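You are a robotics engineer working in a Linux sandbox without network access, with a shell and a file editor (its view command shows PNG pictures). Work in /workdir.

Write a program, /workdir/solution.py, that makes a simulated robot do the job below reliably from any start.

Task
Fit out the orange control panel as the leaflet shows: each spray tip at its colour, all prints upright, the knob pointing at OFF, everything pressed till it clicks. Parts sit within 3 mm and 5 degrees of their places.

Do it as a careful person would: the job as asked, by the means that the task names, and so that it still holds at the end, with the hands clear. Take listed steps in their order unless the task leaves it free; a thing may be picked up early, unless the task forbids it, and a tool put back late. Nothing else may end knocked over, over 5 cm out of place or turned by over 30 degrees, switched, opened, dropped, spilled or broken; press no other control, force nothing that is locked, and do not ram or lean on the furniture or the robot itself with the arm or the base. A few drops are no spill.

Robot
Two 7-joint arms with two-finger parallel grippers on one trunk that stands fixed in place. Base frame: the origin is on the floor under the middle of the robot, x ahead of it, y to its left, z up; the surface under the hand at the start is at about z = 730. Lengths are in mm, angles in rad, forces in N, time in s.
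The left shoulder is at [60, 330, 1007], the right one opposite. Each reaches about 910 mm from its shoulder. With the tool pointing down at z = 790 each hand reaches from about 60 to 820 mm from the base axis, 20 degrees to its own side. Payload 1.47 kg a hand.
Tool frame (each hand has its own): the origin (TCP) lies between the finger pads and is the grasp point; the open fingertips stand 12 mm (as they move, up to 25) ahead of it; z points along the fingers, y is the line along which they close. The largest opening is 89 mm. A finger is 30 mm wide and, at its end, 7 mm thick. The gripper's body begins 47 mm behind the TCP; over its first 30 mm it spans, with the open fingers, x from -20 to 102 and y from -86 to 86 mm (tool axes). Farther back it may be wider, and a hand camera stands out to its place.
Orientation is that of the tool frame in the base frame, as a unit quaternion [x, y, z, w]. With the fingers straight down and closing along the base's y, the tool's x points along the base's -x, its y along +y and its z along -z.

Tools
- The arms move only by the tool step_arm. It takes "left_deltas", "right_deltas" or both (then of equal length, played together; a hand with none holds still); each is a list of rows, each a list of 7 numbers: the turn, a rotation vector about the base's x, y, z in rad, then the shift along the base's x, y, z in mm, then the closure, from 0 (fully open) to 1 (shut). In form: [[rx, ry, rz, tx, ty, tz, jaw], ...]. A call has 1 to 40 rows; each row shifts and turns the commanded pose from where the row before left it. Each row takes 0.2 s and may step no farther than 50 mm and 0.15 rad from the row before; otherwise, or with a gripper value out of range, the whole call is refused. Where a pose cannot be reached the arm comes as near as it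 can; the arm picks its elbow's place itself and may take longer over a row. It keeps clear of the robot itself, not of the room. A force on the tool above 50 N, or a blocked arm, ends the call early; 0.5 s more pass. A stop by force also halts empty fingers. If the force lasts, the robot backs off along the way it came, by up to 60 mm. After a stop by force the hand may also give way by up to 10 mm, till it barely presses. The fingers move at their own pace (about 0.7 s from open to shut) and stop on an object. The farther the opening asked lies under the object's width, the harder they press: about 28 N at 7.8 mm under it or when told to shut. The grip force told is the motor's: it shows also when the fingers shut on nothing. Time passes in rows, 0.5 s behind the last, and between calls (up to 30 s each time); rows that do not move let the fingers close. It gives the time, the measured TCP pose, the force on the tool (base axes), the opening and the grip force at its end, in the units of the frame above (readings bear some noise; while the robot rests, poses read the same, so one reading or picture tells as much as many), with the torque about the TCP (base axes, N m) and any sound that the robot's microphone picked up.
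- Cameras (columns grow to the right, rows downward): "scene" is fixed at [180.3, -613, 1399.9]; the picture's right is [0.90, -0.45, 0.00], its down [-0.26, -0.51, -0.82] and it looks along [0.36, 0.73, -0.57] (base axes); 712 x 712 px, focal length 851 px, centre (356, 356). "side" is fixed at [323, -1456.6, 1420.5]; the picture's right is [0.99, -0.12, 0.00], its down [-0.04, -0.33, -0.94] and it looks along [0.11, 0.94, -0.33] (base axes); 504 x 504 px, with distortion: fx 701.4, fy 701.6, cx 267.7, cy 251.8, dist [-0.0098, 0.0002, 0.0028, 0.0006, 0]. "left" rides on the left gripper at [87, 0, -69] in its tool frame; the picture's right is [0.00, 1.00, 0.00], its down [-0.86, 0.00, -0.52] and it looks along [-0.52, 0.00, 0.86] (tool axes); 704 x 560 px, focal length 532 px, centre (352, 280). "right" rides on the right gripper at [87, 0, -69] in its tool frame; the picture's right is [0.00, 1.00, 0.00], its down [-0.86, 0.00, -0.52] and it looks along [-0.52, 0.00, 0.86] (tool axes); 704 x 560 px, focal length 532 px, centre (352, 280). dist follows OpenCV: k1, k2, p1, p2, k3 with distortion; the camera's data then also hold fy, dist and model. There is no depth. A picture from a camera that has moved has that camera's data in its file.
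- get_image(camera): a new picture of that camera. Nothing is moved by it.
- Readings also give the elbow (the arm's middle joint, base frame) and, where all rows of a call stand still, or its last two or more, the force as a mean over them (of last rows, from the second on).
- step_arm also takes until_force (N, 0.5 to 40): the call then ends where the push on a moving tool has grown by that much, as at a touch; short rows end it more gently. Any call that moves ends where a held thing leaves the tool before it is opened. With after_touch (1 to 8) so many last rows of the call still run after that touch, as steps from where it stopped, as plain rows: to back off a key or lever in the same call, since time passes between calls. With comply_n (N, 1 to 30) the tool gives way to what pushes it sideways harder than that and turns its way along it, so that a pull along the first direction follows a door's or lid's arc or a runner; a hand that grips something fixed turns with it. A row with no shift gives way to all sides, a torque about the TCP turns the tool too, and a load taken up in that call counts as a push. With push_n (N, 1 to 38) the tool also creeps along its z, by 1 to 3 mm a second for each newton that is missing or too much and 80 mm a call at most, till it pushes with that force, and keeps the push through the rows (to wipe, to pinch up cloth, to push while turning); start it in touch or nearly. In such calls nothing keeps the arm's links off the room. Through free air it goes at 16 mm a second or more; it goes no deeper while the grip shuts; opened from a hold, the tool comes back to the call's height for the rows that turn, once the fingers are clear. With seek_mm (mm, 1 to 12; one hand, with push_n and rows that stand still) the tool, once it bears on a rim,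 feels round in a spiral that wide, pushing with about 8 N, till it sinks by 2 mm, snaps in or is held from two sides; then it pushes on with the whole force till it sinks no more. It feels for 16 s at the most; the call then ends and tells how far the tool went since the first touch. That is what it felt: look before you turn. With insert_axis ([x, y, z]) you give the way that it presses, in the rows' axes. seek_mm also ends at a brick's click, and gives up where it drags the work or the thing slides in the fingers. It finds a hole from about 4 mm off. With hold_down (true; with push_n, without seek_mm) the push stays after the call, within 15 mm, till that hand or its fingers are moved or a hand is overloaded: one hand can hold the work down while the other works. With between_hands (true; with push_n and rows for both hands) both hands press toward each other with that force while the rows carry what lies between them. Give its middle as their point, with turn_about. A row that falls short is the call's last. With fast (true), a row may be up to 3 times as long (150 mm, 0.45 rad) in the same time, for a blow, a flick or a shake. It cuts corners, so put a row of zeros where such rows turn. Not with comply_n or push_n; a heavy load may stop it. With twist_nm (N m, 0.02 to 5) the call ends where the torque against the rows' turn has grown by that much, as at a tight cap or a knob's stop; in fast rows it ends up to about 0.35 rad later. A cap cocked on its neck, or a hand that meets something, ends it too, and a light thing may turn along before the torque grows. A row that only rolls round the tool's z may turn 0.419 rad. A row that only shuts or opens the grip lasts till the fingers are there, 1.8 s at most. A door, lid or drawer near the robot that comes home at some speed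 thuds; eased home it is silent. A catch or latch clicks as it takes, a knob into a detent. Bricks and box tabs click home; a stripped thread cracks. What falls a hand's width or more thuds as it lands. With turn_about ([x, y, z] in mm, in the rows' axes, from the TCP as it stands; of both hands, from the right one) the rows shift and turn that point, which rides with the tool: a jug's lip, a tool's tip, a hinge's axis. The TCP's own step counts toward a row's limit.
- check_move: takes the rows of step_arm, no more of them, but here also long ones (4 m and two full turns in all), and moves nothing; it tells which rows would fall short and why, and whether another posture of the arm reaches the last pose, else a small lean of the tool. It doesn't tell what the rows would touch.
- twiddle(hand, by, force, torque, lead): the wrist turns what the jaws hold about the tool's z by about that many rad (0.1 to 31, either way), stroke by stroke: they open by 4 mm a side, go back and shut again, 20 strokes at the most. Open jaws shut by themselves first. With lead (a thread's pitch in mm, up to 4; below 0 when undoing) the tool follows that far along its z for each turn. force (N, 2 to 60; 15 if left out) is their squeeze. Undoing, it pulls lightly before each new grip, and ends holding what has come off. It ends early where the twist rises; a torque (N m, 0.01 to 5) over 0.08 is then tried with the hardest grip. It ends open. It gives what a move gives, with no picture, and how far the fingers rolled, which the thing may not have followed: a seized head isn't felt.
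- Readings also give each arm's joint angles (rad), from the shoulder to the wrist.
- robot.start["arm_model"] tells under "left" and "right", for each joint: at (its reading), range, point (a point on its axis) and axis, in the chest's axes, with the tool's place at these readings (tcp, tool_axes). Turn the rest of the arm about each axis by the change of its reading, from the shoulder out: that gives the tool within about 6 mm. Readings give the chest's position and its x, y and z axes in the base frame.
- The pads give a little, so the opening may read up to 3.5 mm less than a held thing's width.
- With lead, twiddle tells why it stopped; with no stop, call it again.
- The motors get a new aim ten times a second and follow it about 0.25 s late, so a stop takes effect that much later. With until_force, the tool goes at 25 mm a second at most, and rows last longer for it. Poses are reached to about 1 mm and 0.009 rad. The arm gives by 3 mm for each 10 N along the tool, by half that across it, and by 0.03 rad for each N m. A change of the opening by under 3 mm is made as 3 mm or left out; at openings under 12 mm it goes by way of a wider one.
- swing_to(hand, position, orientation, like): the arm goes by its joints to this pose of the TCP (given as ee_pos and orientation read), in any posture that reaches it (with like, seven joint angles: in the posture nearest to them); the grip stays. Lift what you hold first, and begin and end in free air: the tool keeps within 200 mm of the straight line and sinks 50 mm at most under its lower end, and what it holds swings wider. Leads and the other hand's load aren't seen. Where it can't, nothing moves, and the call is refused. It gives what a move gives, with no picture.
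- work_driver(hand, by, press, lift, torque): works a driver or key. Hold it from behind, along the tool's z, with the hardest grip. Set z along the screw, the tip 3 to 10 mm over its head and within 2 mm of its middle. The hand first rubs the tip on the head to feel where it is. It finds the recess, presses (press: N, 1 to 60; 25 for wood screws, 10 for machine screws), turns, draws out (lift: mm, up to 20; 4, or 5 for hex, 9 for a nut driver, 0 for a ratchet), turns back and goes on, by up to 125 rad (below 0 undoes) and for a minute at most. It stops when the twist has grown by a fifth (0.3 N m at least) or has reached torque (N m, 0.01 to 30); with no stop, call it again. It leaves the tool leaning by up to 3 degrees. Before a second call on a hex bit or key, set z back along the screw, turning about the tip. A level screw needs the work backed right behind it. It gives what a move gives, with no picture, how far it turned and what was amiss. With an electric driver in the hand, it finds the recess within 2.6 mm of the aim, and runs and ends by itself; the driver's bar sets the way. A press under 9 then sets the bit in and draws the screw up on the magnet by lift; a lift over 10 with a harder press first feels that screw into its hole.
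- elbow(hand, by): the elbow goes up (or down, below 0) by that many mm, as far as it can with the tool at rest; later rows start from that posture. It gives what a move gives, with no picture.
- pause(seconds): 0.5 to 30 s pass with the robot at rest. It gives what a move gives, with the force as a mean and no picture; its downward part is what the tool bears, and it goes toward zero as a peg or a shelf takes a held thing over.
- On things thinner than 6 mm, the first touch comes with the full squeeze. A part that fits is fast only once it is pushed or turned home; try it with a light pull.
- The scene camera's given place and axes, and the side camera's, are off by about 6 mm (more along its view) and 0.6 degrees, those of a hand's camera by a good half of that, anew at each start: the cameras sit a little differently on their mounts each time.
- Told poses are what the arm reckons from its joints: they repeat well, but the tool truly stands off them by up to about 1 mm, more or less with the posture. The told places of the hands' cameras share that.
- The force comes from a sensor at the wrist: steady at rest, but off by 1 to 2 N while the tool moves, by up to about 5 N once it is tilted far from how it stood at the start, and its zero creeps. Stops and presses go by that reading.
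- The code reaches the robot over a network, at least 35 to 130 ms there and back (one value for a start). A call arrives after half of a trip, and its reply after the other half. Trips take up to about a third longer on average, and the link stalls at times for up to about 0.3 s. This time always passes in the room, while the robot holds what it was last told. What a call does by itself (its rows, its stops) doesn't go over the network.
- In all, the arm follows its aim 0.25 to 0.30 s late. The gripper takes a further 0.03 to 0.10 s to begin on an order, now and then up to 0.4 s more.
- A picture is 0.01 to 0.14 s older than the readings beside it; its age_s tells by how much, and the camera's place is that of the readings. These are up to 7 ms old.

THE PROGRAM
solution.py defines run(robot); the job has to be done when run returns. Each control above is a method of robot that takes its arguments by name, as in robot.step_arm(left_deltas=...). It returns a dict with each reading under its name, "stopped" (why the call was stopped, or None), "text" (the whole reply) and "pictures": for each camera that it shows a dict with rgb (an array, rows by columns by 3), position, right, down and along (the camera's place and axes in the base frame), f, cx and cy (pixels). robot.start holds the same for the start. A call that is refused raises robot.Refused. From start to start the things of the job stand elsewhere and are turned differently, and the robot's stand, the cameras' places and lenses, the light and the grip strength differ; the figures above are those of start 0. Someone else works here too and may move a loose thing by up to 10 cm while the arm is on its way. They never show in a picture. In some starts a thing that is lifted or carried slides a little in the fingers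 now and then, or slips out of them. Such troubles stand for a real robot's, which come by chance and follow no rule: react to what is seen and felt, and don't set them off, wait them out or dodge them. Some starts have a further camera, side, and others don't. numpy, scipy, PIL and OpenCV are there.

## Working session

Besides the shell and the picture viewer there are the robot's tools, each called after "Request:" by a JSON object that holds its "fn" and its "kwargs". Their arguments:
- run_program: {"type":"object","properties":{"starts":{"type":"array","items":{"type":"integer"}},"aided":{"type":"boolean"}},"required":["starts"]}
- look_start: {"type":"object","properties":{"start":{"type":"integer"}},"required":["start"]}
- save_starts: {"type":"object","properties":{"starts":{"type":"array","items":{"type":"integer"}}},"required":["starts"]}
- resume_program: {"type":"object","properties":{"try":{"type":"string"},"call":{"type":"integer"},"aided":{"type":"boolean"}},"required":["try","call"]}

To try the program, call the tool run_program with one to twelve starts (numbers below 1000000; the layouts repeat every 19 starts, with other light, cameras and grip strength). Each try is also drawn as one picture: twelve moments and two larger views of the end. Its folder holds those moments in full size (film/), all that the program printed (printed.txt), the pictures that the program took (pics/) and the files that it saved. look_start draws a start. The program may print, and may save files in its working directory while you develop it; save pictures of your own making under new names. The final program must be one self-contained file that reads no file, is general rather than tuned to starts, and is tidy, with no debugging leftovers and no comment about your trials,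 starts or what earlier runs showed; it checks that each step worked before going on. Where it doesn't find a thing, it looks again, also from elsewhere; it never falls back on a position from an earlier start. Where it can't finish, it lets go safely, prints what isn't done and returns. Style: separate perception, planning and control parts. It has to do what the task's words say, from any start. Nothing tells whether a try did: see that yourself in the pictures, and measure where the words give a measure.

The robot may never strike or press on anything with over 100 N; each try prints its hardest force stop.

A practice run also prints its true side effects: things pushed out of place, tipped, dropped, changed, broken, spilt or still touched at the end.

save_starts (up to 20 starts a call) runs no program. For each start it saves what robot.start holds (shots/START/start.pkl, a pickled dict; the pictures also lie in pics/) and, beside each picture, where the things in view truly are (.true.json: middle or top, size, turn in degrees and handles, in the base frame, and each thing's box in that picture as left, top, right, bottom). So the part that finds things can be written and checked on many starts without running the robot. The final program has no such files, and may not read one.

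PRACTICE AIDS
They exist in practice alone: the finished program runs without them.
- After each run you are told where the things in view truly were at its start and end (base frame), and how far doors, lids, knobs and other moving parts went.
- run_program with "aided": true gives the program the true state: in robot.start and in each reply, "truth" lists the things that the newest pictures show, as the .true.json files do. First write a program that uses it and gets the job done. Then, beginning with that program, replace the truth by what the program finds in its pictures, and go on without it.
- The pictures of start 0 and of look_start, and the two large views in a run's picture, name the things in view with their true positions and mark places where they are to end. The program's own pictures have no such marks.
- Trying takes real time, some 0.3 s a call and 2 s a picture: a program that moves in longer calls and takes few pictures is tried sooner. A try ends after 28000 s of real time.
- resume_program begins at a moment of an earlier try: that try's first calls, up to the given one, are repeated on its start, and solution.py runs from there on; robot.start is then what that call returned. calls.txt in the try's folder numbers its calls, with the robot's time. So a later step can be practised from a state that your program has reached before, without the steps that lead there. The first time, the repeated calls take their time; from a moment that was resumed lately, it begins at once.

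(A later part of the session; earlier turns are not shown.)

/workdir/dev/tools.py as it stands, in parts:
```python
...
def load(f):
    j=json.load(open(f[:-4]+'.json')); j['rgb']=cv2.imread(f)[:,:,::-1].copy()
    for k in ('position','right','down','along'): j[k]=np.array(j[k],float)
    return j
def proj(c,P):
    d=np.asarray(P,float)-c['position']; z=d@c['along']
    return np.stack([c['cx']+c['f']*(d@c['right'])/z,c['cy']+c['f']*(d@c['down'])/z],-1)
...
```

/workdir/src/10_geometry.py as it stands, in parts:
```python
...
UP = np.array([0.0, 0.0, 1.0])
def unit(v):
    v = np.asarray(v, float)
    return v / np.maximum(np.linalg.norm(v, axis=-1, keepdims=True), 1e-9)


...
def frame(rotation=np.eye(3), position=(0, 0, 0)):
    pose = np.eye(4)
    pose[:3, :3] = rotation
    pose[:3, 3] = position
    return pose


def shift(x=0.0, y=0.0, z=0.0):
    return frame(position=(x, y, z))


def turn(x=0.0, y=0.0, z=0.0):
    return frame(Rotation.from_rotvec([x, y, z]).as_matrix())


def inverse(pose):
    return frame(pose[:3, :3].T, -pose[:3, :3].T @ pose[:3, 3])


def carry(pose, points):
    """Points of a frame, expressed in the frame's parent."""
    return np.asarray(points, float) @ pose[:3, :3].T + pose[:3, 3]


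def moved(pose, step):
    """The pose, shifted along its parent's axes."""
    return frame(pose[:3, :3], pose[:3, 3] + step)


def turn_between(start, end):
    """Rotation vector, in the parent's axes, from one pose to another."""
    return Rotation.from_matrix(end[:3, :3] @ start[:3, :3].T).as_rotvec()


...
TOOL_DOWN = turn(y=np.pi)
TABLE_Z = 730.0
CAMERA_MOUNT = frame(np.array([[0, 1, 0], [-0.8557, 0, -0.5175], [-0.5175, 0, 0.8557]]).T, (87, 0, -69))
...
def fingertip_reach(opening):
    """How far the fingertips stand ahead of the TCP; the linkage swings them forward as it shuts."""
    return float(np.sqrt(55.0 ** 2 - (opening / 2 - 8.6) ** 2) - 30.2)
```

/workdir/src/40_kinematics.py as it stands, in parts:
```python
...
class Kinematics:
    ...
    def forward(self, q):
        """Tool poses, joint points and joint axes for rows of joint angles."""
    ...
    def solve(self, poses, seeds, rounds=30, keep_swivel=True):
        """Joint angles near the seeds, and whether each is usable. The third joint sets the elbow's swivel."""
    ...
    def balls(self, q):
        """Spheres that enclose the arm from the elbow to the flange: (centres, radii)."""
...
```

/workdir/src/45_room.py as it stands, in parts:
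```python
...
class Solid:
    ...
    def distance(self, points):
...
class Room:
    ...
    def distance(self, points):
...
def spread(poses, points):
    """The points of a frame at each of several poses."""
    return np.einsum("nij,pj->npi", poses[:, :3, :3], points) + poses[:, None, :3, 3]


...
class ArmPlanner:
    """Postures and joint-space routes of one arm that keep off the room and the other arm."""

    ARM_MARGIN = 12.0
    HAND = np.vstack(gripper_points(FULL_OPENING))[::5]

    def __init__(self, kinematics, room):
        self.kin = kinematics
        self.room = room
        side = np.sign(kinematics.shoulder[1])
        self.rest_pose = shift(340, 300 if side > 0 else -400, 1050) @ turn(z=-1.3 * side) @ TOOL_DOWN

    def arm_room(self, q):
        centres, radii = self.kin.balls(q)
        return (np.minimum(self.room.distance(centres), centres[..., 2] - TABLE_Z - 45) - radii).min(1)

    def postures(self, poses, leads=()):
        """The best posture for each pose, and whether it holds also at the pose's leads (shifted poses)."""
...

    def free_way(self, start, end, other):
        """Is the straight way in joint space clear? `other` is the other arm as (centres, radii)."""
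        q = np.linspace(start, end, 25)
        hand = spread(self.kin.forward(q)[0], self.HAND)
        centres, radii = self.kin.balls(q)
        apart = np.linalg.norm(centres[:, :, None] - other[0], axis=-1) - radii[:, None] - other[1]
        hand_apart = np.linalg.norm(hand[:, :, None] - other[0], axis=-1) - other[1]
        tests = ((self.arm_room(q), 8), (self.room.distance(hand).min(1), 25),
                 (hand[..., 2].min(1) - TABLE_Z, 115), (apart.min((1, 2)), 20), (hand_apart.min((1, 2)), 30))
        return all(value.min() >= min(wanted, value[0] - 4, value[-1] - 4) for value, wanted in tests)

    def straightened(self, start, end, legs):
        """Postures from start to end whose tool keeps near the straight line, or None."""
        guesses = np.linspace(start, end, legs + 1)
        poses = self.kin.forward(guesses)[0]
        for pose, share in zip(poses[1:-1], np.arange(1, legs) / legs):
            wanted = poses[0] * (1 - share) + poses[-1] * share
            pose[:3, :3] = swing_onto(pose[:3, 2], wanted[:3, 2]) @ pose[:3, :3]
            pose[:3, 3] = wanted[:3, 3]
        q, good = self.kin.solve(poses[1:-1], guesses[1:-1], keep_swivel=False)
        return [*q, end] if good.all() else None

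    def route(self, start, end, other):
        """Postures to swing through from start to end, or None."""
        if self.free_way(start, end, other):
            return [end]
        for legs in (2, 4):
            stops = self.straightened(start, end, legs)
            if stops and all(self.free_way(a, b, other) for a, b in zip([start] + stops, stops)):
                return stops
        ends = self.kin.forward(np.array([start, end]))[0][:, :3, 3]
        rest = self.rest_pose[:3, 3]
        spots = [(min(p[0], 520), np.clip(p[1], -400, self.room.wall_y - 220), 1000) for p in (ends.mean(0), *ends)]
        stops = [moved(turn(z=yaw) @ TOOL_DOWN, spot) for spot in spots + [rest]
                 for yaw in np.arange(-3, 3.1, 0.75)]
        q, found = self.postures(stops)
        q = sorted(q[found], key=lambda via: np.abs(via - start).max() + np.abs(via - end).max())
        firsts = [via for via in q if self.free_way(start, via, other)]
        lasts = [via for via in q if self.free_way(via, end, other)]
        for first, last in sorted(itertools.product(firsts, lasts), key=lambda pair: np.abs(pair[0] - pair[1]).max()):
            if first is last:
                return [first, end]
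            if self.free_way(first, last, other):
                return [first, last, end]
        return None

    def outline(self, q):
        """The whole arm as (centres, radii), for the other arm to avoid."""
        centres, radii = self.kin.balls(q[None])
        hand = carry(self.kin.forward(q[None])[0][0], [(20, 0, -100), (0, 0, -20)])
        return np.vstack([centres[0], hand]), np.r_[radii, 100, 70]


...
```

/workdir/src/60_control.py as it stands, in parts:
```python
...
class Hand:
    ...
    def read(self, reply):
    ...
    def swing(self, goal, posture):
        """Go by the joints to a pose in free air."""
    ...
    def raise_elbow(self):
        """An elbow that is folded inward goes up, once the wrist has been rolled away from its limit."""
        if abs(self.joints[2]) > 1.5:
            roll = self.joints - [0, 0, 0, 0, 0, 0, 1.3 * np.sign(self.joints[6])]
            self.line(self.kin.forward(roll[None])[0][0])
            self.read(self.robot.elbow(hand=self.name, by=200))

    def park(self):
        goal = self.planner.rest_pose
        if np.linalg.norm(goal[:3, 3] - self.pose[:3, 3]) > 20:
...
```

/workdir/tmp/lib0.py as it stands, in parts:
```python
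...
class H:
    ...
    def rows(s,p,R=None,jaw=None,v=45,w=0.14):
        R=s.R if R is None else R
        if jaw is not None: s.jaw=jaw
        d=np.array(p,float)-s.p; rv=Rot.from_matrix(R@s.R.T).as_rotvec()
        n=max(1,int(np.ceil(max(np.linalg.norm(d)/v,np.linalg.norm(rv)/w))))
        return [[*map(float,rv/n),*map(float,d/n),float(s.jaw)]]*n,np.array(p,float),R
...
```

Request:
{"fn": "run_program", "kwargs": {"starts": [16], "aided": true}}

```text
start 16: the program ran to its end; ended at 13 s after 4 calls; force stops 0; side effects: none; picture: runs/011_start16/film.png
truly, at the start (base frame, mm): control panel middle [668.0, 108.0, 753.0], turned -82.0 degrees; grommet middle [522.0, 391.0, 737.0], turned 63.0 degrees; red spray tip middle [629.0, -85.0, 750.0], turned -90.0 degrees; grommet middle [490.0, 119.0, 737.0], turned -122.0 degrees; yellow spray tip middle [497.0, -85.0, 750.0], turned -90.0 degrees; grommet middle [654.0, 355.0, 737.0], turned -127.0 degrees; green spray tip middle [673.0, -85.0, 750.0], turned -90.0 degrees; grommet middle [539.0, 311.0, 737.0], turned 142.0 degrees; white spray tip middle [541.0, -85.0, 750.0], turned -90.0 degrees; grommet middle [716.0, 305.0, 737.0], turned 144.0 degrees; black spray tip middle [585.0, -85.0, 750.0], turned -90.0 degrees; pressure gauge middle [410.0, 125.0, 743.0], turned 51.0 degrees; hour meter middle [715.0, -142.0, 742.0], turned 123.0 degrees; blue indicator middle [595.0, 343.0, 741.0], turned 50.0 degrees; rocker unit middle [344.0, 20.0, 744.0], turned -6.0 degrees; soap knob middle [474.0, 332.0, 739.0], turned -137.0 degrees
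truly, at the end (base frame, mm): control panel middle [668.0, 108.0, 753.0], turned -82.0 degrees; grommet middle [522.0, 391.0, 737.0], turned 63.0 degrees; red spray tip middle [629.0, -85.0, 750.0], turned -90.0 degrees; grommet middle [490.0, 119.0, 737.0], turned -122.0 degrees; yellow spray tip middle [497.0, -85.0, 750.0], turned -90.0 degrees; grommet middle [654.0, 355.0, 737.0], turned -127.0 degrees; green spray tip middle [673.0, -85.0, 750.0], turned -90.0 degrees; grommet middle [539.0, 311.0, 737.0], turned 142.0 degrees; white spray tip middle [541.0, -85.0, 750.0], turned -90.0 degrees; grommet middle [716.0, 305.0, 737.0], turned 144.0 degrees; black spray tip middle [585.0, -85.0, 750.0], turned -90.0 degrees; pressure gauge middle [410.0, 125.0, 743.0], turned 51.0 degrees; hour meter middle [715.0, -142.0, 742.0], turned 123.0 degrees; blue indicator middle [595.0, 343.0, 741.0], turned 50.0 degrees; rocker unit middle [344.0, 20.0, 744.0], turned -6.0 degrees; soap knob middle [474.0, 332.0, 739.0], turned -137.0 degrees
[ 2.5   0.26 -2.57  1.97  0.14  1.39  1.74] time: 10.1
left_ee_pos: [477.4, 320.8, 1067.9]
left_orientation: [0.604, 0.797, 0.001, -0.001]
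left_wrist_force: [0.0, 0.0, 0.0]
left_torque: [-0.01, 0.0, 0.0]
left_opening: 88.8
left_gripper_force: 0.1
left_joint angles: [2.505, 0.255, -2.566, 1.97, 0.138, 1.388, 1.744]
left_elbow: [52.1, 287.9, 1302.0]
left hand out of reach, approached as far as the arm can: row 1
right_ee_pos: [340.1, -400.1, 1050.3]
right_orientation: [-0.605, 0.796, 0.001, 0.001]
right_wrist_force: [0.4, 0.2, 0.0]
right_to
[[ 0.84 -0.56 -0.6   2.19 -0.31  1.44  2.14]
 [-0.4  -0.74  0.35  2.39  0.24  1.47  1.68]]
[ 55.28  50.72  27.1   -3.   -33.96 -60.56 -78.2  -82.86]
the left arm was stopped: stopped (left hand): the arm was blocked (forearm on something outside); the commanded pose is now the measured one
[ 1.9  -0.15 -1.77  1.94  0.33  1.63  1.77] [-12.94] (array([[[ 122.31,  334.6 , 1299.58],
        [ 133.55,  427.94, 1285.95],
        [ 242.95,  371.97, 1271.85],
        [ 353.56,  362.34, 1240.55],
        [ 467.3 ,  368.23, 1209.96],
        [ 468.26,  314.07, 1235.76],
        [ 501.82,  306.92, 1219.43],
        [ 535.38,  299.77, 1203.1 ],
        [ 517.24,  284.9 , 1172.57],
        [ 499.1 ,  270.03, 1142.04]]]), array([80., 75., 90., 85., 62., 62., 60., 55., 52., 48.])) time: 13.2
left_ee_pos: [419.1, 204.2, 1007.4]
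left_orientation: [0.633, 0.704, -0.318, -0.048]
left_wrist_force: [0.5, 0.3, 0.0]
left_torque: [-0.01, 0.05, -0.02]
left_opening: 88.8
left_gripper_force: 0.2
left_joint angles: [1.895, -0.147, -1.773, 1.936, 0.328, 1.634, 1.772]
left_elbow: [126.1, 364.0, 1294.9]
right_ee_pos: [340.4, -399.5, 1051.0]
right_orientation: [-0.605, 0.796, 0.001, 0.001]
```

```bash
cd /workdir; python - <<'EOF'
s=open('src/45_room.py').read()
a=s.index('    def free_way(self'); b=s.index('    def straightened(')
s=s[:a]+'''    def gaps(self, q, other):
        """For rows of joint angles: how far arm and hand keep off the room, the table and the other arm."""
        hand = spread(self.kin.forward(q)[0], self.HAND)
        centres, radii = self.kin.balls(q)
        apart = np.linalg.norm(centres[:, :, None] - other[0], axis=-1) - radii[:, None] - other[1]
        hand_apart = np.linalg.norm(hand[:, :, None] - other[0], axis=-1) - other[1]
        return np.stack([self.arm_room(q), self.room.distance(hand).min(1), hand[..., 2].min(1) - TABLE_Z,
                         apart.min((1, 2)), hand_apart.min((1, 2))], 1)

'''+s[b:]
a=s.index('    def route(self'); b=s.index('    def outline(')
s=s[:a]+'''    def route(self, start, end, other):
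        """Postures to swing through from start to end, or None. `other` is the other arm as (centres, radii)."""
        wanted = np.minimum(self.WANTED_GAPS, self.gaps(np.array([start, end]), other).min(0) - 4)

        def free(a, b):
            return (self.gaps(np.linspace(a, b, 25), other) >= wanted).all()

        if free(start, end):
            return [end]
        for legs in (2, 4):
            stops = self.straightened(start, end, legs)
            if stops and all(free(a, b) for a, b in zip([start] + stops, stops)):
                return stops
        ends = self.kin.forward(np.array([start, end]))[0][:, :3, 3]
        spots = [(min(p[0], 520), np.clip(p[1], -400, self.room.wall_y - 220), 1000) for p in (ends.mean(0), *ends)]
        q, found = self.postures([moved(turn(z=yaw) @ TOOL_DOWN, spot) for spot in spots + [self.rest_pose[:3, 3]]
                                  for yaw in np.arange(-3, 3.1, 0.75)])
        q = sorted(q[found], key=lambda via: np.abs(via - start).max() + np.abs(via - end).max())
        firsts, lasts = [via for via in q if free(start, via)], [via for via in q if free(via, end)]
        for first, last in sorted(itertools.product(firsts, lasts), key=lambda pair: np.abs(pair[0] - pair[1]).max()):
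            if first is last:
                return [first, end]
            if free(first, last):
                return [first, last, end]
        return None

'''+s[b:]
s=s.replace("    ARM_MARGIN = 12.0\n","    ARM_MARGIN = 12.0\n    WANTED_GAPS = (6, 25, 115, 20, 30)\n")
open('src/45_room.py','w').write(s)
s=open('src/60_control.py').read()
s=s.replace('''            self.read(self.robot.elbow(hand=self.name, by=200))
''','''            self.read(self.robot.elbow(hand=self.name, by=200))
            upright = np.r_[self.joints[0] + self.joints[2], 0, 0, self.joints[3:]]
            self.swing(self.kin.forward(upright[None])[0][0], upright)
''')
open('src/60_control.py','w').write(s)
EOF
cat src/10_geometry.py src/40_kinematics.py src/45_room.py src/60_control.py dev/collect.py > solution.py
cat > tmp/crops.py <<'EOF'
import pickle,sys,numpy as np,cv2,glob
sys.path.insert(0,'dev'); from tools import proj
names=sys.argv[1].split(','); rows=[]
for name in names:
    ims=[]
    for d in sorted(glob.glob('runs/009_start*'))[int(sys.argv[2]):]:
        D=pickle.load(open(d+'/log.pkl','rb'))
        t=[t for t in D['truth'] if name in t['name']][0]
        best=None
        for l in D['log']:
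            c=l['pic']; uv=proj(c,t['centre']); z=(np.array(t['centre'])-c['position'])@c['along']
            if z>0 and 60<uv[0]<640 and 60<uv[1]<350 and (best is None or z<best[0]): best=(z,uv,c)
        if best:
            z,uv,c=best; r=int(32*c['f']/z); u,v=int(uv[0]),int(uv[1])
            ims.append(cv2.resize(cv2.getRectSubPix(c['rgb'][:,:,::-1].copy(),(2*r,2*r),(u,v)),(200,200),interpolation=cv2.INTER_CUBIC))
        if len(ims)==8: break
    while len(ims)<8: ims.append(np.zeros((200,200,3),np.uint8))
    rows.append(np.hstack(ims))
cv2.imwrite('tmp/m1.jpg',np.vstack(rows))
EOF
python tmp/crops.py grommet,knob,indicator,black,white,green,rocker 0
```

```text
(no output)
```

View /workdir/tmp/m1.jpg

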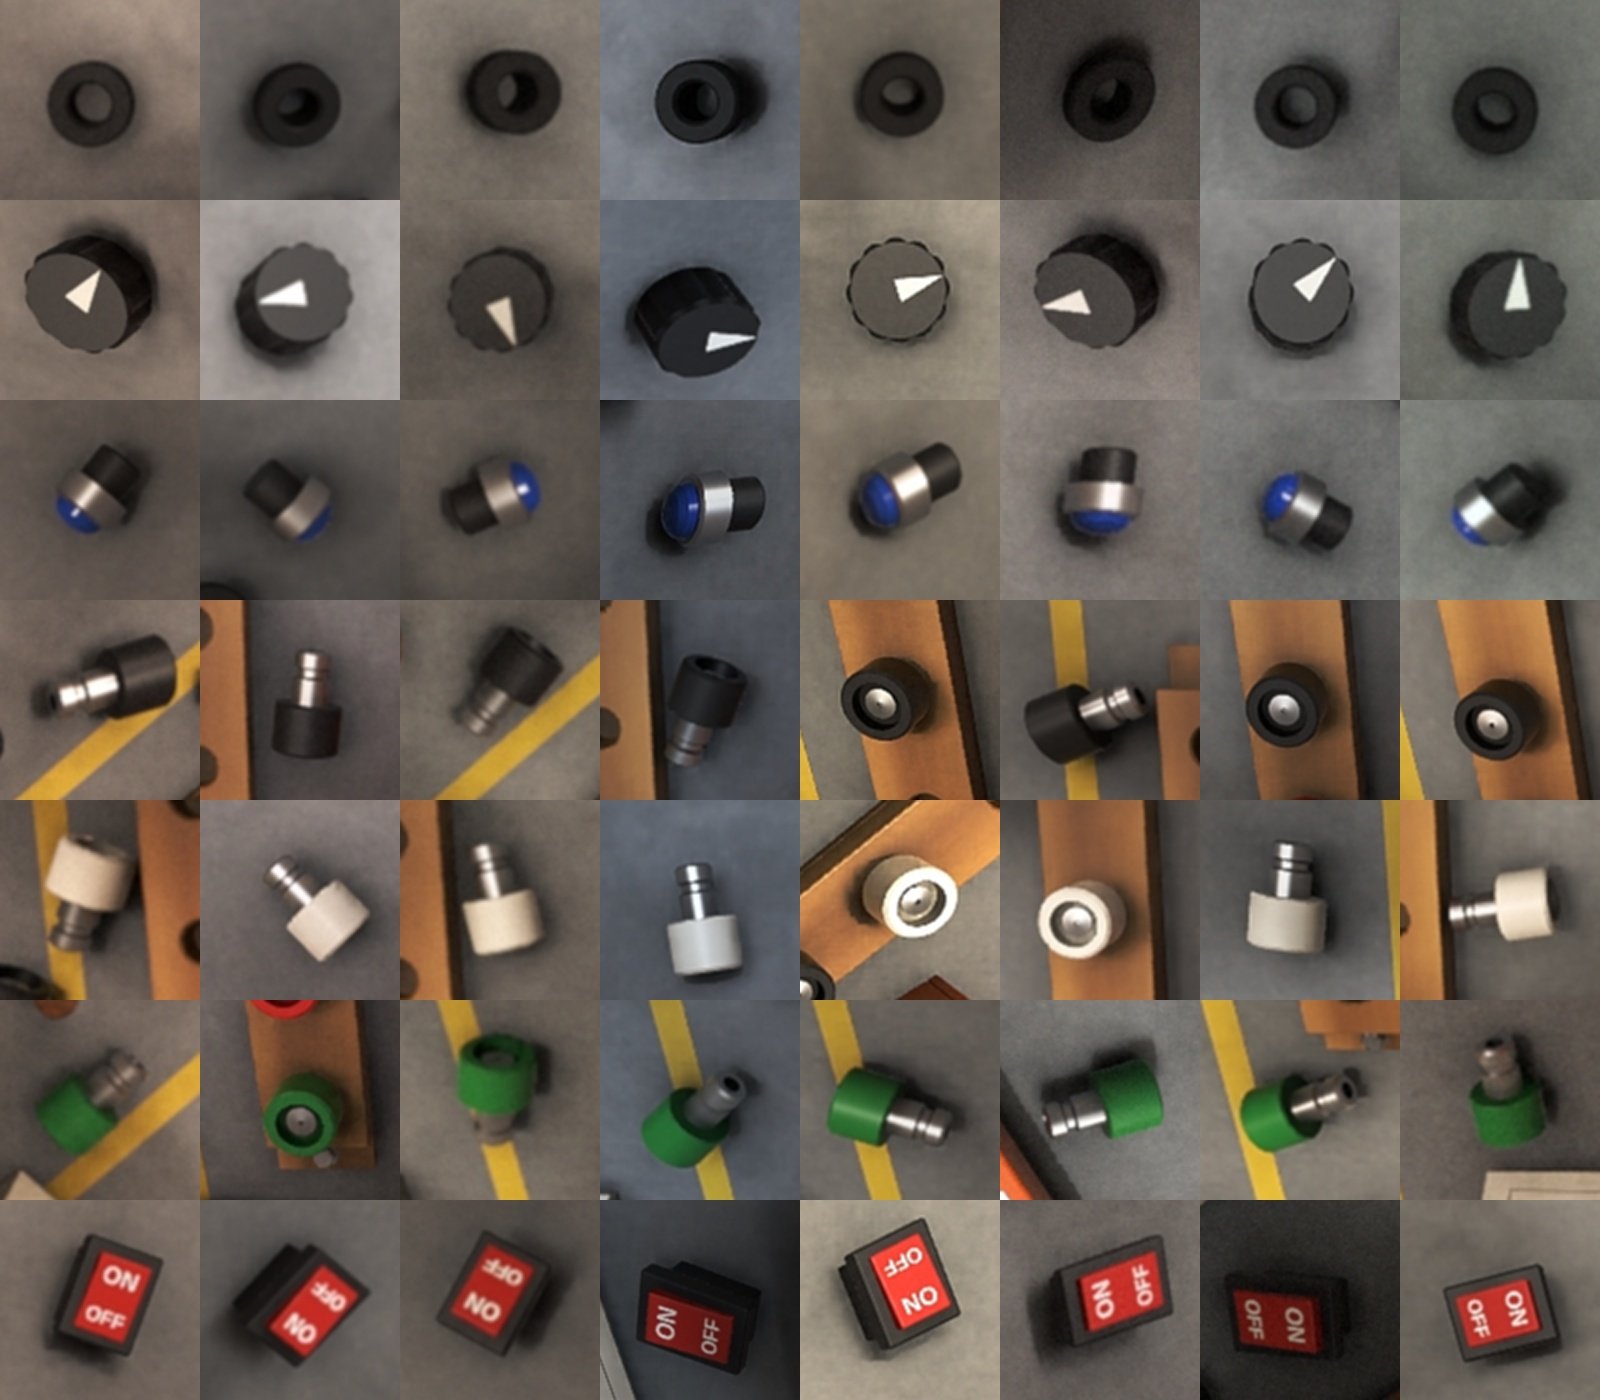

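```bash
cd /workdir; cat > src/20_things.py <<'EOF'
# =============================================================================
# The things of the job
# =============================================================================

COLOURS = ("table", "black", "white", "steel", "red", "yellow", "green", "blue", "orange", "wood", "display", "any")


def circle(x, y, radius):
    angles = np.linspace(0, 2 * np.pi, 72, endpoint=False)
    return np.stack([x + radius * np.cos(angles), y + radius * np.sin(angles)], 1)


def oblong(x, y, width, height):
    return np.array([(-1, -1), (1, -1), (1, 1), (-1, 1)]) * (width / 2, height / 2) + (x, y)


def along_polygon(corners, spacing):
    """Evenly spaced points on a closed polygon, with its direction at each."""
    sides = np.roll(corners, -1, 0) - corners
    ends = np.cumsum(np.linalg.norm(sides, axis=1))
    count = max(8, round(ends[-1] / spacing))
    places = (np.arange(count) + 0.5) * ends[-1] / count
    side = np.searchsorted(ends, places)
    directions = unit(sides[side])
    return corners[side] + sides[side] - directions * (ends[side] - places)[:, None], directions


@dataclass
class Tier:
    """A slice of a thing between two heights: a cylinder or tube of one width, or a box of two."""
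    low: float
    high: float
    width: tuple
    colour: str
    bore: float = 0.0

    @property
    def is_round(self):
        return len(self.width) == 1

    def rims(self):
        outer = circle(0, 0, self.width[0] / 2) if self.is_round else oblong(0, 0, *self.width)
        return [outer, circle(0, 0, self.bore / 2)] if self.bore else [outer]

    def first_hit(self, eye, rays):
        """How far along each ray from the eye the tier is met; inf where it is missed."""
        def slab(axis, low, high):
            ends = (np.array([[low], [high]]) - eye[axis]) / (rays[:, axis] + 1e-12)
            return ends.min(0), ends.max(0)

        def tube(radius):
            a, b = (rays[:, :2] ** 2).sum(1) + 1e-12, rays[:, :2] @ eye[:2]
            square = b * b - a * (eye[:2] @ eye[:2] - radius ** 2)
            root = np.where(square > 0, np.sqrt(np.abs(square)), -np.inf)
            return (-b - root) / a, (-b + root) / a

        spans = [slab(2, self.low, self.high)]
        spans += [tube(self.width[0] / 2)] if self.is_round else [slab(i, -w / 2, w / 2) for i, w in enumerate(self.width)]
        enter, leave = np.max([s[0] for s in spans], 0), np.min([s[1] for s in spans], 0)
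        if self.bore:
            into, out = tube(self.bore / 2)
            enter = np.where((enter > into) & (enter < out), out, enter)
        return np.where((enter < leave) & (enter > 0), enter, np.inf)


class Shape:
    """Tiers stacked along z, with coloured patches on the last one's top. A print reads along x, upright along y."""

    def __init__(self, tiers, patches=(), spacing=1.2):
        self.tiers, self.patches, self.spacing = list(tiers), list(patches), spacing
        self.low, self.high = min(t.low for t in tiers), max(t.high for t in tiers)
        self.head = max(tiers, key=lambda tier: tier.width[0])
        self.radius = float(np.linalg.norm(self.head.width) / 2)
        self.paint = np.full((round(8 * self.radius) + 1,) * 2, COLOURS.index(tiers[-1].colour), np.uint8)
        for colour, corners in patches:
            cv2.fillPoly(self.paint, [np.int32(np.round((corners + self.radius) * 4))], COLOURS.index(colour))
        loops = [(rim, z) for tier in tiers for rim in tier.rims() for z in (tier.low, tier.high)]
        loops += [(corners, tiers[-1].high) for _, corners in patches]
        lines = [(*along_polygon(corners, spacing), z) for corners, z in loops]
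        points = np.vstack([np.c_[xy, np.full(len(xy), z)] for xy, _, z in lines])
        tangents = np.vstack([np.c_[direction, np.zeros(len(direction))] for _, direction, _ in lines])
        once = np.unique(points.round(2), axis=0, return_index=True)[1]
        self.rim_points, self.rim_tangents = points[once], tangents[once]

    def cast(self, eye, rays):
        """For rays in the shape's frame: the distance to it, and the colour met (-1 for none)."""
        hits = np.array([tier.first_hit(eye, rays) for tier in self.tiers])
        distance = hits.min(0)
        met = np.isfinite(distance)
        colours = np.where(met, np.array([COLOURS.index(tier.colour) for tier in self.tiers])[hits.argmin(0)], -1)
        points = eye + rays * np.where(met, distance, 0)[:, None]
        on_top = met & (np.abs(points[:, 2] - self.tiers[-1].high) < 1e-4) & (hits.argmin(0) == len(hits) - 1)
        column, row = np.round((points[on_top, :2] + self.radius) * 4).astype(int).T
        colours[on_top] = self.paint[row, column]
        return distance, colours

    def edges(self, eye):
        """The edges that show from the eye, as (points, tangents) in the shape's frame."""
        points, tangents = [self.rim_points], [self.rim_tangents]
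        for tier in self.tiers:
            if tier.is_round:
                radius = tier.width[0] / 2
                spread_angle = np.arccos(min(1.0, radius / max(np.hypot(*eye[:2]), 1e-6)))
                angles = np.arctan2(eye[1], eye[0]) + np.array([-1, 1]) * spread_angle
                feet = radius * np.c_[np.cos(angles), np.sin(angles)]
            else:
                feet = tier.rims()[0]
            heights = np.arange(tier.low + self.spacing, tier.high - self.spacing / 2, self.spacing)
            points.append(np.array([(*foot, z) for foot in feet for z in heights]).reshape(-1, 3))
            tangents.append(np.tile(UP, (len(points[-1]), 1)))
        points, tangents = np.vstack(points), np.vstack(tangents)
        rays = unit(points - eye)
        shown = self.cast(eye, rays)[0] > np.linalg.norm(points - eye, axis=1) - 1.0
        shown &= np.abs((rays * tangents).sum(1)) < 0.95
        return points[shown], tangents[shown]
EOF
cat > src/30_views.py <<'EOF'
# =============================================================================
# Perception
# =============================================================================


def sample(image, pixels):
    """Interpolated values of an image at an array of pixel positions."""
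    grid = np.float32(pixels).reshape(len(pixels), -1, 2) - 0.5
    values = cv2.remap(image, grid[..., 0], grid[..., 1], cv2.INTER_LINEAR, borderMode=cv2.BORDER_REPLICATE)
    return values.reshape(pixels.shape[:-1] + image.shape[2:])


class View:
    """One picture of a hand camera, with the pose that it was taken from."""

    def __init__(self, picture, tool, opening, mount=CAMERA_MOUNT):
        self.tool, self.mount = tool, mount
        self.focal, self.centre = picture["f"], np.array([picture["cx"], picture["cy"]])
        self.rgb = cv2.GaussianBlur(np.float32(picture["rgb"]), (0, 0), 0.7)
        self.size = np.array(self.rgb.shape[1::-1])
        self.free = self.beside_fingers(opening)

    @property
    def pose(self):
        return self.tool @ self.mount

    def pixels_of(self, local):
        return self.centre + self.focal * local[..., :2] / np.maximum(local[..., 2:], 1.0)

    def project(self, points):
        return self.pixels_of(carry(inverse(self.pose), points))

    def rays(self, pixels):
        return unit(np.c_[(pixels - self.centre) / self.focal, np.ones(len(pixels))]) @ self.pose[:3, :3].T

    def beside_fingers(self, opening):
        free = np.ones(self.rgb.shape[:2], np.uint8)
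        half, tip = opening / 2, fingertip_reach(opening)
        for side in (1, -1):
            for ys, zs in (((half - 1, half + 8), (tip - 40, tip + 1)), ((half, half + 15), (tip - 40, tip - 12)),
                           ((half, half + 35), (tip - 70, tip - 34))):
                corners = np.array(list(itertools.product((-17, 17), np.multiply(ys, side), zs)))
                outline = cv2.convexHull(np.int32(self.pixels_of(carry(inverse(self.mount), corners))))
                cv2.fillConvexPoly(free, outline, 0)
        return free > 0

    def shows(self, pixels, border=3):
        inside = ((pixels > border) & (pixels < self.size - border)).all(-1)
        column, row = np.moveaxis(np.clip(pixels, 0, self.size - 1).astype(int), -1, 0)
        return inside & self.free[row, column]

    def edges_of(self, shape, pose):
        """A shape's edges in this picture: (points in its frame, pixels, normals in the picture)."""
        points, tangents = shape.edges(carry(inverse(pose), self.pose[:3, 3]))
        pixels = self.project(carry(pose, points))
        ahead = unit(self.project(carry(pose, points + 0.1 * tangents)) - pixels)
        shown = self.shows(pixels)
        return points[shown], pixels[shown], ahead[shown, ::-1] * (1, -1)

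    def nearest_edges(self, pixels, normals, reach):
        """How far along each normal the picture's edge lies, and how clear it is (0 to 1)."""
        steps = np.arange(-np.ceil(reach) - 1.5, np.ceil(reach) + 1.6, 0.5)
        line = pixels[:, None] + steps[:, None] * normals[:, None]
        sideways = normals[:, None, ::-1] * (1, -1)
        profile = sum(sample(self.rgb, line + k * sideways) for k in (-1, 0, 1)) / 3
        slope = np.linalg.norm(profile[:, 4:] - profile[:, :-4], axis=2) / 2
        slope /= profile.mean((1, 2))[:, None] + 25
        before, here, after = slope[:, :-2], slope[:, 1:-1], slope[:, 2:]
        places = steps[3:-3]
        merit = np.sqrt(here) * ((here >= before) & (here > after)) * np.exp(-0.7 * (places / reach) ** 2)
        best = np.arange(len(pixels)), merit.argmax(1)
        bend = np.minimum(before[best] - 2 * here[best] + after[best], -1e-9)
        offsets = places[best[1]] + np.clip(0.25 * (before[best] - after[best]) / bend, -0.25, 0.25)
        clear = here[best] ** 2 / (here[best] ** 2 + 0.06 ** 2)
        return offsets, clear * (merit[best] > 0) * self.shows(pixels + offsets[:, None] * normals)


def nudged(pose, twist):
    """The pose, shifted and turned about its own origin along its parent's axes."""
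    return frame(Rotation.from_rotvec(twist[3:]).as_matrix() @ pose[:3, :3], pose[:3, 3] + twist[:3])


def twist_between(start, end):
    return np.r_[end[:3, 3] - start[:3, 3], turn_between(start, end)]
EOF
cat > dev/lib.py <<'EOF'
import pickle,sys,glob,time,os,json
_src=''.join(open(f).read() for f in sorted(glob.glob('/workdir/src/*.py')))
exec(compile(_src,'ALL','exec'))
open('/workdir/tmp/ALL.py','w').write(_src)
np.set_printoptions(precision=2,suppress=True,linewidth=170)
def rundir(s):
    return sorted(d for d in glob.glob(f'/workdir/runs/0*_start{s}') if os.path.exists(d+'/log.pkl') and int(d.split('/')[-1][:3])>=8)[0]
def loadlog(s): return pickle.load(open(rundir(s)+'/log.pkl','rb'))
def told(pic):
    return frame(Rotation.from_matrix(np.array([pic['right'],pic['down'],pic['along']]).T).as_matrix(),pic['position'])
def tr(D,name): return [t for t in D['truth'] if name in t['name']]
EOF
cat > tmp/a1.py <<'EOF'
exec(open('dev/lib.py').read())
for s in (0,1,2):
    D=loadlog(s)
    for l in D['log']:
        if l['tag']=='fingers' and l['opening']<80: continue
        m=inverse(l['pose'])@told(l['pic'])
        print(s,l['hand'],l['tag'],twist_between(CAMERA_MOUNT,m)*[1,1,1,1000,1000,1000],l['pic']['f'])
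EOF
python tmp/a1.py | head -50
```

```text
0 right survey [-1.02 -0.08  0.88  1.91 -0.49 -0.76] 531.8
0 right survey [-1.55 -0.41  0.51  0.16 -0.89  0.26] 531.8
0 right survey [-1.11 -0.28  0.27  0.69  0.02 -2.  ] 531.8
0 right survey [-0.94  0.1   0.71 -0.05 -1.07 -1.85] 531.8
0 right survey [-0.84  0.1   0.66 -0.86 -1.05 -2.3 ] 531.8
0 right survey [-1.22  0.35 -0.12  0.51  0.63 -2.22] 531.8
0 right panel [-0.7   0.27  0.46 -0.45 -0.25 -0.8 ] 531.8
0 right panel [-0.77 -0.37  0.43  1.19 -0.68 -1.36] 531.8
0 right fingers [-0.83  0.36  0.37  0.17 -1.94 -0.41] 531.8
0 left survey [ 1.25  0.37 -0.68  1.4  -1.93 -0.71] 531.8
0 left survey [ 0.72  0.31 -1.07  1.74 -1.42  0.08] 531.8
0 left survey [ 0.48  0.18 -1.49  0.11 -1.2  -0.19] 531.8
0 left survey [ 0.46  0.57 -1.35  0.74 -0.55 -0.65] 531.8
0 left survey [ 0.62 -0.78 -1.33 -0.65  1.15 -1.53] 531.8
0 left survey [ 0.6  -0.95 -1.2  -2.42  0.13 -0.48] 531.8
0 left panel [ 0.27 -0.2  -1.24 -0.17 -0.05  0.41] 531.8
0 left panel [ 0.12  0.62 -1.62  1.57  1.35 -0.35] 531.8
0 left panel [-0.73 -0.58 -1.09 -1.87 -0.27 -0.89] 531.8
0 left panel [-0.32  0.52 -1.14  0.93  0.96  0.63] 531.8
0 left panel [-1.22  0.14 -1.41 -0.12  1.56 -0.65] 531.8
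0 left fingers [ 0.87 -0.46 -1.36 -0.13 -1.49 -0.56] 531.8
1 right survey [-1.16 -0.19  0.5   1.43  0.83  0.06] 531.8
1 right survey [-1.33 -0.11  0.41  0.57  0.19  1.66] 531.8
1 right survey [-1.18  0.    0.31  1.25 -0.65  2.19] 531.8
1 right survey [-0.44  0.43  0.81  1.02 -0.66 -0.52] 531.8
1 right survey [-1.31  0.54  0.53  0.66  1.02  0.69] 531.8
1 right survey [-1.22  0.31  0.47  0.69  0.42 -0.64] 531.8
1 right panel [-0.67  0.48  0.96  1.03 -0.78  0.22] 531.8
1 right panel [-0.84 -0.39  0.52  0.79  1.51 -0.51] 531.8
1 right fingers [-0.7   0.63  0.83  1.15 -1.31 -0.32] 531.8
1 left survey [ 1.06  0.32 -0.94  0.02 -0.22 -0.22] 531.8
1 left survey [ 1.03  0.11 -1.09 -1.08  0.32  0.84] 531.8
1 left survey [ 0.65  0.15 -1.78  2.48 -0.65  0.03] 531.8
1 left survey [ 0.59  0.32 -1.52  0.34  0.45  0.34] 531.8
1 left survey [ 0.48 -0.78 -1.5   0.48 -1.85  1.27] 531.8
1 left survey [ 0.36 -0.84 -1.46  0.47 -1.63  0.68] 531.8
1 left panel [ 0.4  -0.29 -1.56  0.48  0.65  1.18] 531.8
1 left panel [ 0.5   0.46 -1.56  0.4   0.72  0.41] 531.8
1 left panel [-0.94 -0.62 -1.53 -2.59  0.26  0.09] 531.8
1 left panel [-0.56  0.74 -2.01  0.22  1.48  0.97] 531.8
1 left panel [-1.43  0.39 -1.66 -0.02  2.33  1.08] 531.8
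1 left fingers [ 0.68 -0.32 -1.52  1.14 -1.31  0.02] 531.8
2 right survey [ 0.08  0.22  0.73 -2.4  -1.39  0.5 ] 531.8
2 right survey [-0.36  0.41  0.61 -2.35 -0.42  1.61] 531.8
2 right survey [ 0.07  0.24  0.63 -1.74  1.4   0.68] 531.8
2 right survey [ 0.33 -0.26  1.05 -0.57 -0.11  1.71] 531.8
2 right survey [ 0.18 -0.31  0.72 -2.15  0.45  0.55] 531.8
2 right survey [-0.16 -0.02  0.95 -1.5   0.83  0.8 ] 531.8
2 right panel [ 0.31 -0.46  0.71 -1.34  1.2   0.08] 531.8
2 right panel [ 0.02  0.34  0.54 -2.01  0.16  0.29] 531.8
```

Request:
{"fn": "run_program", "kwargs": {"starts": [16], "aided": true}}

```text
start 16: the program ran to its end; ended at 141 s after 90 calls; force stops 0; side effects: none; picture: runs/012_start16/film.png
truly, at the start (base frame, mm): control panel middle [668.0, 108.0, 753.0], turned -82.0 degrees; grommet middle [522.0, 391.0, 737.0], turned 63.0 degrees; red spray tip middle [629.0, -85.0, 750.0], turned -90.0 degrees; grommet middle [490.0, 119.0, 737.0], turned -122.0 degrees; yellow spray tip middle [497.0, -85.0, 750.0], turned -90.0 degrees; grommet middle [654.0, 355.0, 737.0], turned -127.0 degrees; green spray tip middle [673.0, -85.0, 750.0], turned -90.0 degrees; grommet middle [539.0, 311.0, 737.0], turned 142.0 degrees; white spray tip middle [541.0, -85.0, 750.0], turned -90.0 degrees; grommet middle [716.0, 305.0, 737.0], turned 144.0 degrees; black spray tip middle [585.0, -85.0, 750.0], turned -90.0 degrees; pressure gauge middle [410.0, 125.0, 743.0], turned 51.0 degrees; hour meter middle [715.0, -142.0, 742.0], turned 123.0 degrees; blue indicator middle [595.0, 343.0, 741.0], turned 50.0 degrees; rocker unit middle [344.0, 20.0, 744.0], turned -6.0 degrees; soap knob middle [474.0, 332.0, 739.0], turned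 -137.0 degrees
truly, at the end (base frame, mm): control panel middle [668.0, 108.0, 753.0], turned -82.0 degrees; grommet middle [522.0, 391.0, 737.0], turned 63.0 degrees; red spray tip middle [629.0, -85.0, 750.0], turned -90.0 degrees; grommet middle [490.0, 119.0, 737.0], turned -122.0 degrees; yellow spray tip middle [497.0, -85.0, 750.0], turned -90.0 degrees; grommet middle [654.0, 355.0, 737.0], turned -127.0 degrees; green spray tip middle [673.0, -85.0, 750.0], turned -90.0 degrees; grommet middle [539.0, 311.0, 737.0], turned 142.0 degrees; white spray tip middle [541.0, -85.0, 750.0], turned -90.0 degrees; grommet middle [716.0, 305.0, 737.0], turned 144.0 degrees; black spray tip middle [585.0, -85.0, 750.0], turned -90.0 degrees; pressure gauge middle [410.0, 125.0, 743.0], turned 51.0 degrees; hour meter middle [715.0, -142.0, 742.0], turned 123.0 degrees; blue indicator middle [595.0, 343.0, 741.0], turned 50.0 degrees; rocker unit middle [344.0, 20.0, 744.0], turned -6.0 degrees; soap knob middle [474.0, 332.0, 739.0], turned -137.0 degrees
```

```bash
cd /workdir; cat >> src/30_views.py <<'EOF'


@dataclass
class Fit:
    """A fitted pose, the share of its edges that the pictures bear out, and how firmly they fix it."""
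    pose: np.ndarray
    support: float
    count: int
    information: np.ndarray


def edge_equations(shape, pose, view, reach):
    """Per edge point: its shift in the picture for a twist of the shape, the shift wanted, and a weight."""
    points, pixels, normals = view.edges_of(shape, pose)
    if not len(points):
        return np.zeros((0, 8))
    offsets, clear = view.nearest_edges(pixels, normals, reach)
    world = carry(pose, points)
    local = carry(inverse(view.pose), world)
    slopes = np.c_[normals, -(normals * local[:, :2]).sum(1) / local[:, 2]] * view.focal / local[:, 2:]
    slopes = slopes @ view.pose[:3, :3].T
    return np.c_[slopes, np.cross(world - pose[:3, 3], slopes), offsets, clear]


def fit_edges(shape, pose, views, freedom, reaches=(4, 3, 2, 1.5)):
    """The pose near the given one that lays the shape's edges on those in the views.

    `freedom` holds how far each of the three shifts and turns may plausibly be off.
    """
    guess, prior = pose, np.diag(1 / np.square(freedom))
    for reach in reaches:
        table = np.vstack([edge_equations(shape, pose, view, reach) for view in views])
        slopes, offsets, clear = table[:, :6], table[:, 6], table[:, 7]
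        twist = np.zeros(6)
        for scale in np.geomspace(reach, max(0.5, reach / 5), 5):
            misses = offsets - slopes @ twist
            weights = clear / (1 + (misses / scale) ** 2) ** 2
            information = slopes.T @ (slopes * weights[:, None])
            twist = np.linalg.solve(information + prior,
                                    slopes.T @ (weights * offsets) + prior @ twist_between(pose, guess))
        pose = nudged(pose, twist)
    support = (clear * np.exp(-0.5 * misses ** 2)).sum() / max(len(clear), 1)
    return Fit(pose, float(support), len(clear), information)
EOF
cat > tmp/a2.py <<'EOF'
exec(open('dev/lib.py').read())
feats=[['c',u,40,19,19] for u in (-104,-52,0,52,104)]+[['c',-102,-34,43,43],['r',-36,-34,41,21],['c',16,-34,17,17],['r',58,-34,19,27]]+[['r',u,62.5,34,9] for u in (-104,-52,0,52,104)]
size=[290,144]
def mk(): return Shape([Tier(-34,0,tuple(size),'orange')],[('black',circle(f[1],f[2],f[3]/2) if f[0]=='c' else oblong(*f[1:])) for f in feats],spacing=2)
data=[]
for s in range(0,19,2):
    D=loadlog(s); t=tr(D,'panel')[0]
    P=shift(*t['centre'][:2],764)@turn(z=np.radians(t['yaw']))
    for l in D['log']:
        if l['tag']=='panel': data.append([View(l['pic'],told(l['pic'])@inverse(CAMERA_MOUNT),l['opening']),P])
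for it in range(3):
    sh=mk(); acc=[[] for f in feats]; edge=[]; sup=[]
    for d in data:
        f=fit_edges(sh,d[1],[d[0]],(5,5,5,.02,.02,.02),(8,6,4,3,2,1.5) if it==0 else (2,1.5)); d[1]=f.pose; sup.append(f.support)
        pts,_,_=d[0].edges_of(sh,f.pose); T=edge_equations(sh,f.pose,d[0],2.5)
        g=T[:,:3]@f.pose[:3,:3]
        for k,ft in enumerate(feats+[['r',0,0,*size]]):
            rel=(pts[:,:2]-ft[1:3])/(np.array(ft[3:])/2)
            on=(np.abs((np.linalg.norm(rel,axis=1) if ft[0]=='c' else np.abs(rel).max(1))-1)<0.005)&(pts[:,2]==0)
            A=np.c_[g[on,:2],g[on,:2]*rel[on]/2,T[on,6:]]
            (acc[k] if k<len(feats) else edge).append(A)
    print('support',np.percentile(sup,[0,10,50,100]))
    for k,a in enumerate(acc+[edge]):
        A=np.vstack(a); x=np.zeros(4)
        for sc in (2,1,.7,.5):
            w=A[:,5]/(1+((A[:,4]-A[:,:4]@x)/sc)**2)**2
            x=np.linalg.solve(A[:,:4].T@(A[:,:4]*w[:,None]),A[:,:4].T@(w*A[:,4]))
        if k<len(feats):
            feats[k][1]+=x[0]; feats[k][2]+=x[1]
            if feats[k][0]=='c': x[2:]=x[2:].mean()
            feats[k][3]+=x[2]; feats[k][4]+=x[3]
        else: print('outline',x)
for f in feats: print(f[0],np.array(f[1:]))
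EOF
time python tmp/a2.py
```

```text
support [0.31 0.79 0.83 0.89]
outline [0.   0.01 0.07 0.01]
support [0.31 0.85 0.89 0.93]
outline [ 0.01  0.    0.06 -0.01]
support [0.31 0.85 0.89 0.94]
outline [ 0.01 -0.01  0.06 -0.02]
c [-104.13   40.08   18.42   18.42]
c [-52.02  40.08  18.48  18.48]
c [ 0.14 40.05 18.52 18.52]
c [52.16 40.02 18.52 18.52]
c [104.17  39.99  18.47  18.47]
c [-102.05  -34.04   42.58   42.58]
r [-36.27 -34.09  40.37  20.36]
c [ 16.16 -34.06  16.59  16.59]
r [ 58.08 -34.09  18.33  26.39]
r [-104.47   62.25   34.32    9.49]
r [-52.26  62.24  33.04   8.02]
r [-0.01 62.24 33.95  8.91]
r [52.15 62.24 33.29  8.42]
r [104.34  62.25  33.91   8.73]
real	0m3.508s
user	0m3.325s
sys	0m0.365s
```

```bash
cd /workdir; cat >> src/20_things.py <<'EOF'


PANEL_HEIGHT = 34.0
TIP_HOLES = [(u, 40.0) for u in (-104.0, -52.0, 0.0, 52.0, 104.0)]
LABELS = [(u * 1.004, 62.2) for u, _ in TIP_HOLES]
SEATS = {"gauge": (-102.0, -34.0), "meter": (-36.0, -34.0), "indicator": (16.0, -34.0),
         "rocker": (58.0, -34.0), "knob": (110.0, -34.0)}
HOLES = [circle(*hole, 9.25) for hole in TIP_HOLES] + [
    circle(*SEATS["gauge"], 21.3), oblong(*SEATS["meter"], 40.5, 20.5),
    circle(*SEATS["indicator"], 8.3), oblong(*SEATS["rocker"], 18.5, 26.5)]
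PANEL = Shape([Tier(-PANEL_HEIGHT, 0, (290, 144), "orange")],
              [("any", hole) for hole in HOLES] + [("any", oblong(*label, 33.6, 8.6)) for label in LABELS], spacing=2)
EOF
cat > tmp/a3.py <<'EOF'
exec(open('dev/lib.py').read())
from scipy.optimize import least_squares
res={'cam':[],'tool':[]}
for s in range(19):
    D=loadlog(s); t=tr(D,'panel')[0]
    P=shift(*t['centre'][:2],764)@turn(z=np.radians(t['yaw']))
    for hand in ('left','right'):
        obs=[]
        for l in D['log']:
            if l['hand']!=hand or l['tag']=='fingers': continue
            v=View(l['pic'],told(l['pic'])@inverse(CAMERA_MOUNT),l['opening'])
            if len(v.edges_of(PANEL,P)[0])<350: continue
            f=fit_edges(PANEL,P,[v],(5,5,5,.02,.02,.02),(10,8,6,4,3,2,1.5))
            if f.support<0.7: print('bad',s,hand,f.support,f.count); continue
            obs.append((l,inverse(v.pose)@f.pose,v.tool))
        if len(obs)<4: continue
        for mode in res:
            def r(x):
                M=CAMERA_MOUNT@nudged(np.eye(4),x[:6]*[1,1,1,1e-3,1e-3,1e-3]); Pn=nudged(P,np.r_[x[6:9],0,0,x[9]*1e-3])
                e=[twist_between(Pn,(tool if mode=='cam' else l['pose'])@M@C)*[1,1,1,200,200,200] for l,C,tool in obs]
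                return np.r_[np.ravel(e),x[:3]/10,x[8]*0.5]
            sol=least_squares(r,np.zeros(10)); e=r(sol.x)[:-4].reshape(-1,6); res[mode].append(e)
            if mode=='cam' and s<7: print(s,hand,len(obs),mode,sol.x,np.sqrt((e**2).mean(0)))
for m in res: print(m,np.sqrt((np.vstack(res[m])**2).mean(0)))
EOF
time python tmp/a3.py
```

```text
0 left 7 cam [ 0.15  0.6   2.35 -2.72  1.    0.91 -0.5  -0.15 -0.04  2.61] [0.18 0.12 0.22 0.47 0.38 0.1 ]
0 right 4 cam [ 0.06  1.1   8.96 -2.66  1.82  6.72  0.81  0.28 -0.3   0.72] [0.24 0.1  0.29 0.16 0.45 0.06]
1 left 8 cam [ 1.06 -1.34 -0.91  0.38  2.48  4.05 -0.9  -0.48 -0.19  2.15] [0.19 0.26 0.41 0.29 0.96 0.27]
bad 1 right 0.689671726640219 705
2 left 6 cam [ 2.    2.42  3.52 -1.28 -4.2  -1.41  0.31 -0.12  0.29 -1.5 ] [0.09 0.08 0.32 0.38 0.7  0.12]
2 right 5 cam [ 2.57  2.66 -1.82  0.03 -5.37  4.33 -0.58 -0.42 -0.94 -2.36] [0.15 0.38 0.28 1.08 0.73 0.34]
3 left 7 cam [-2.06 -0.08 -1.19 -7.95  4.47 -3.96 -0.38  0.07  0.21  7.62] [0.03 0.19 0.17 0.44 0.38 0.06]
3 right 4 cam [ 1.6  -2.83 -0.54  3.16  2.34 -1.72  0.76  0.15 -0.71  6.87] [0.33 0.03 0.1  0.2  0.14 0.06]
4 left 7 cam [-1.36 -2.84  0.22  0.37  5.63  1.05 -0.37  0.74 -0.1   1.39] [0.06 0.2  0.33 0.35 0.34 0.12]
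4 right 4 cam [ 0.38 -2.73  2.74 -7.46  1.14 -3.69 -0.19 -0.44 -1.11  0.64] [0.44 0.28 0.19 0.12 0.6  0.02]
5 left 4 cam [-1.64  0.21  4.57 10.35  4.7  -5.35  0.96  0.39 -0.17  1.47] [0.13 0.16 0.29 0.34 0.62 0.26]
5 right 5 cam [-0.78 -1.05 -7.03  8.77 -1.4  -3.5   0.04 -1.26 -1.42 -7.25] [0.22 0.28 0.3  1.4  1.43 0.56]
6 left 7 cam [-2.9   0.05  6.7   0.05  4.48 -1.13  0.08  0.17 -0.9   6.41] [0.2  0.32 0.49 0.37 0.85 0.1 ]
6 right 4 cam [ 1.    0.43 -2.46 -5.64 -2.85 -4.69 -1.13  0.93 -0.48 -1.37] [0.23 0.12 0.07 0.23 0.35 0.08]
bad 7 left 0.2873902701349219 826
bad 7 left 0.37806804857539905 1156
bad 7 left 0.3608704093555903 1091
bad 7 left 0.3119196219742418 1114
bad 9 left 0.6591794077606391 748
bad 9 right 0.44176363362662296 925
bad 11 right 0.32401820880663196 607
bad 11 right 0.36682404839489846 795
bad 13 left 0.6945593491971191 392
bad 15 right 0.5636631849490152 821
bad 18 right 0.3727615903511987 819
bad 18 right 0.3405715269614749 1159
cam [0.32 0.4  0.41 0.86 1.31 0.28]
tool [0.33 0.42 0.42 0.87 1.31 0.3 ]
real	0m7.851s
user	0m7.735s
sys	0m0.268s
```

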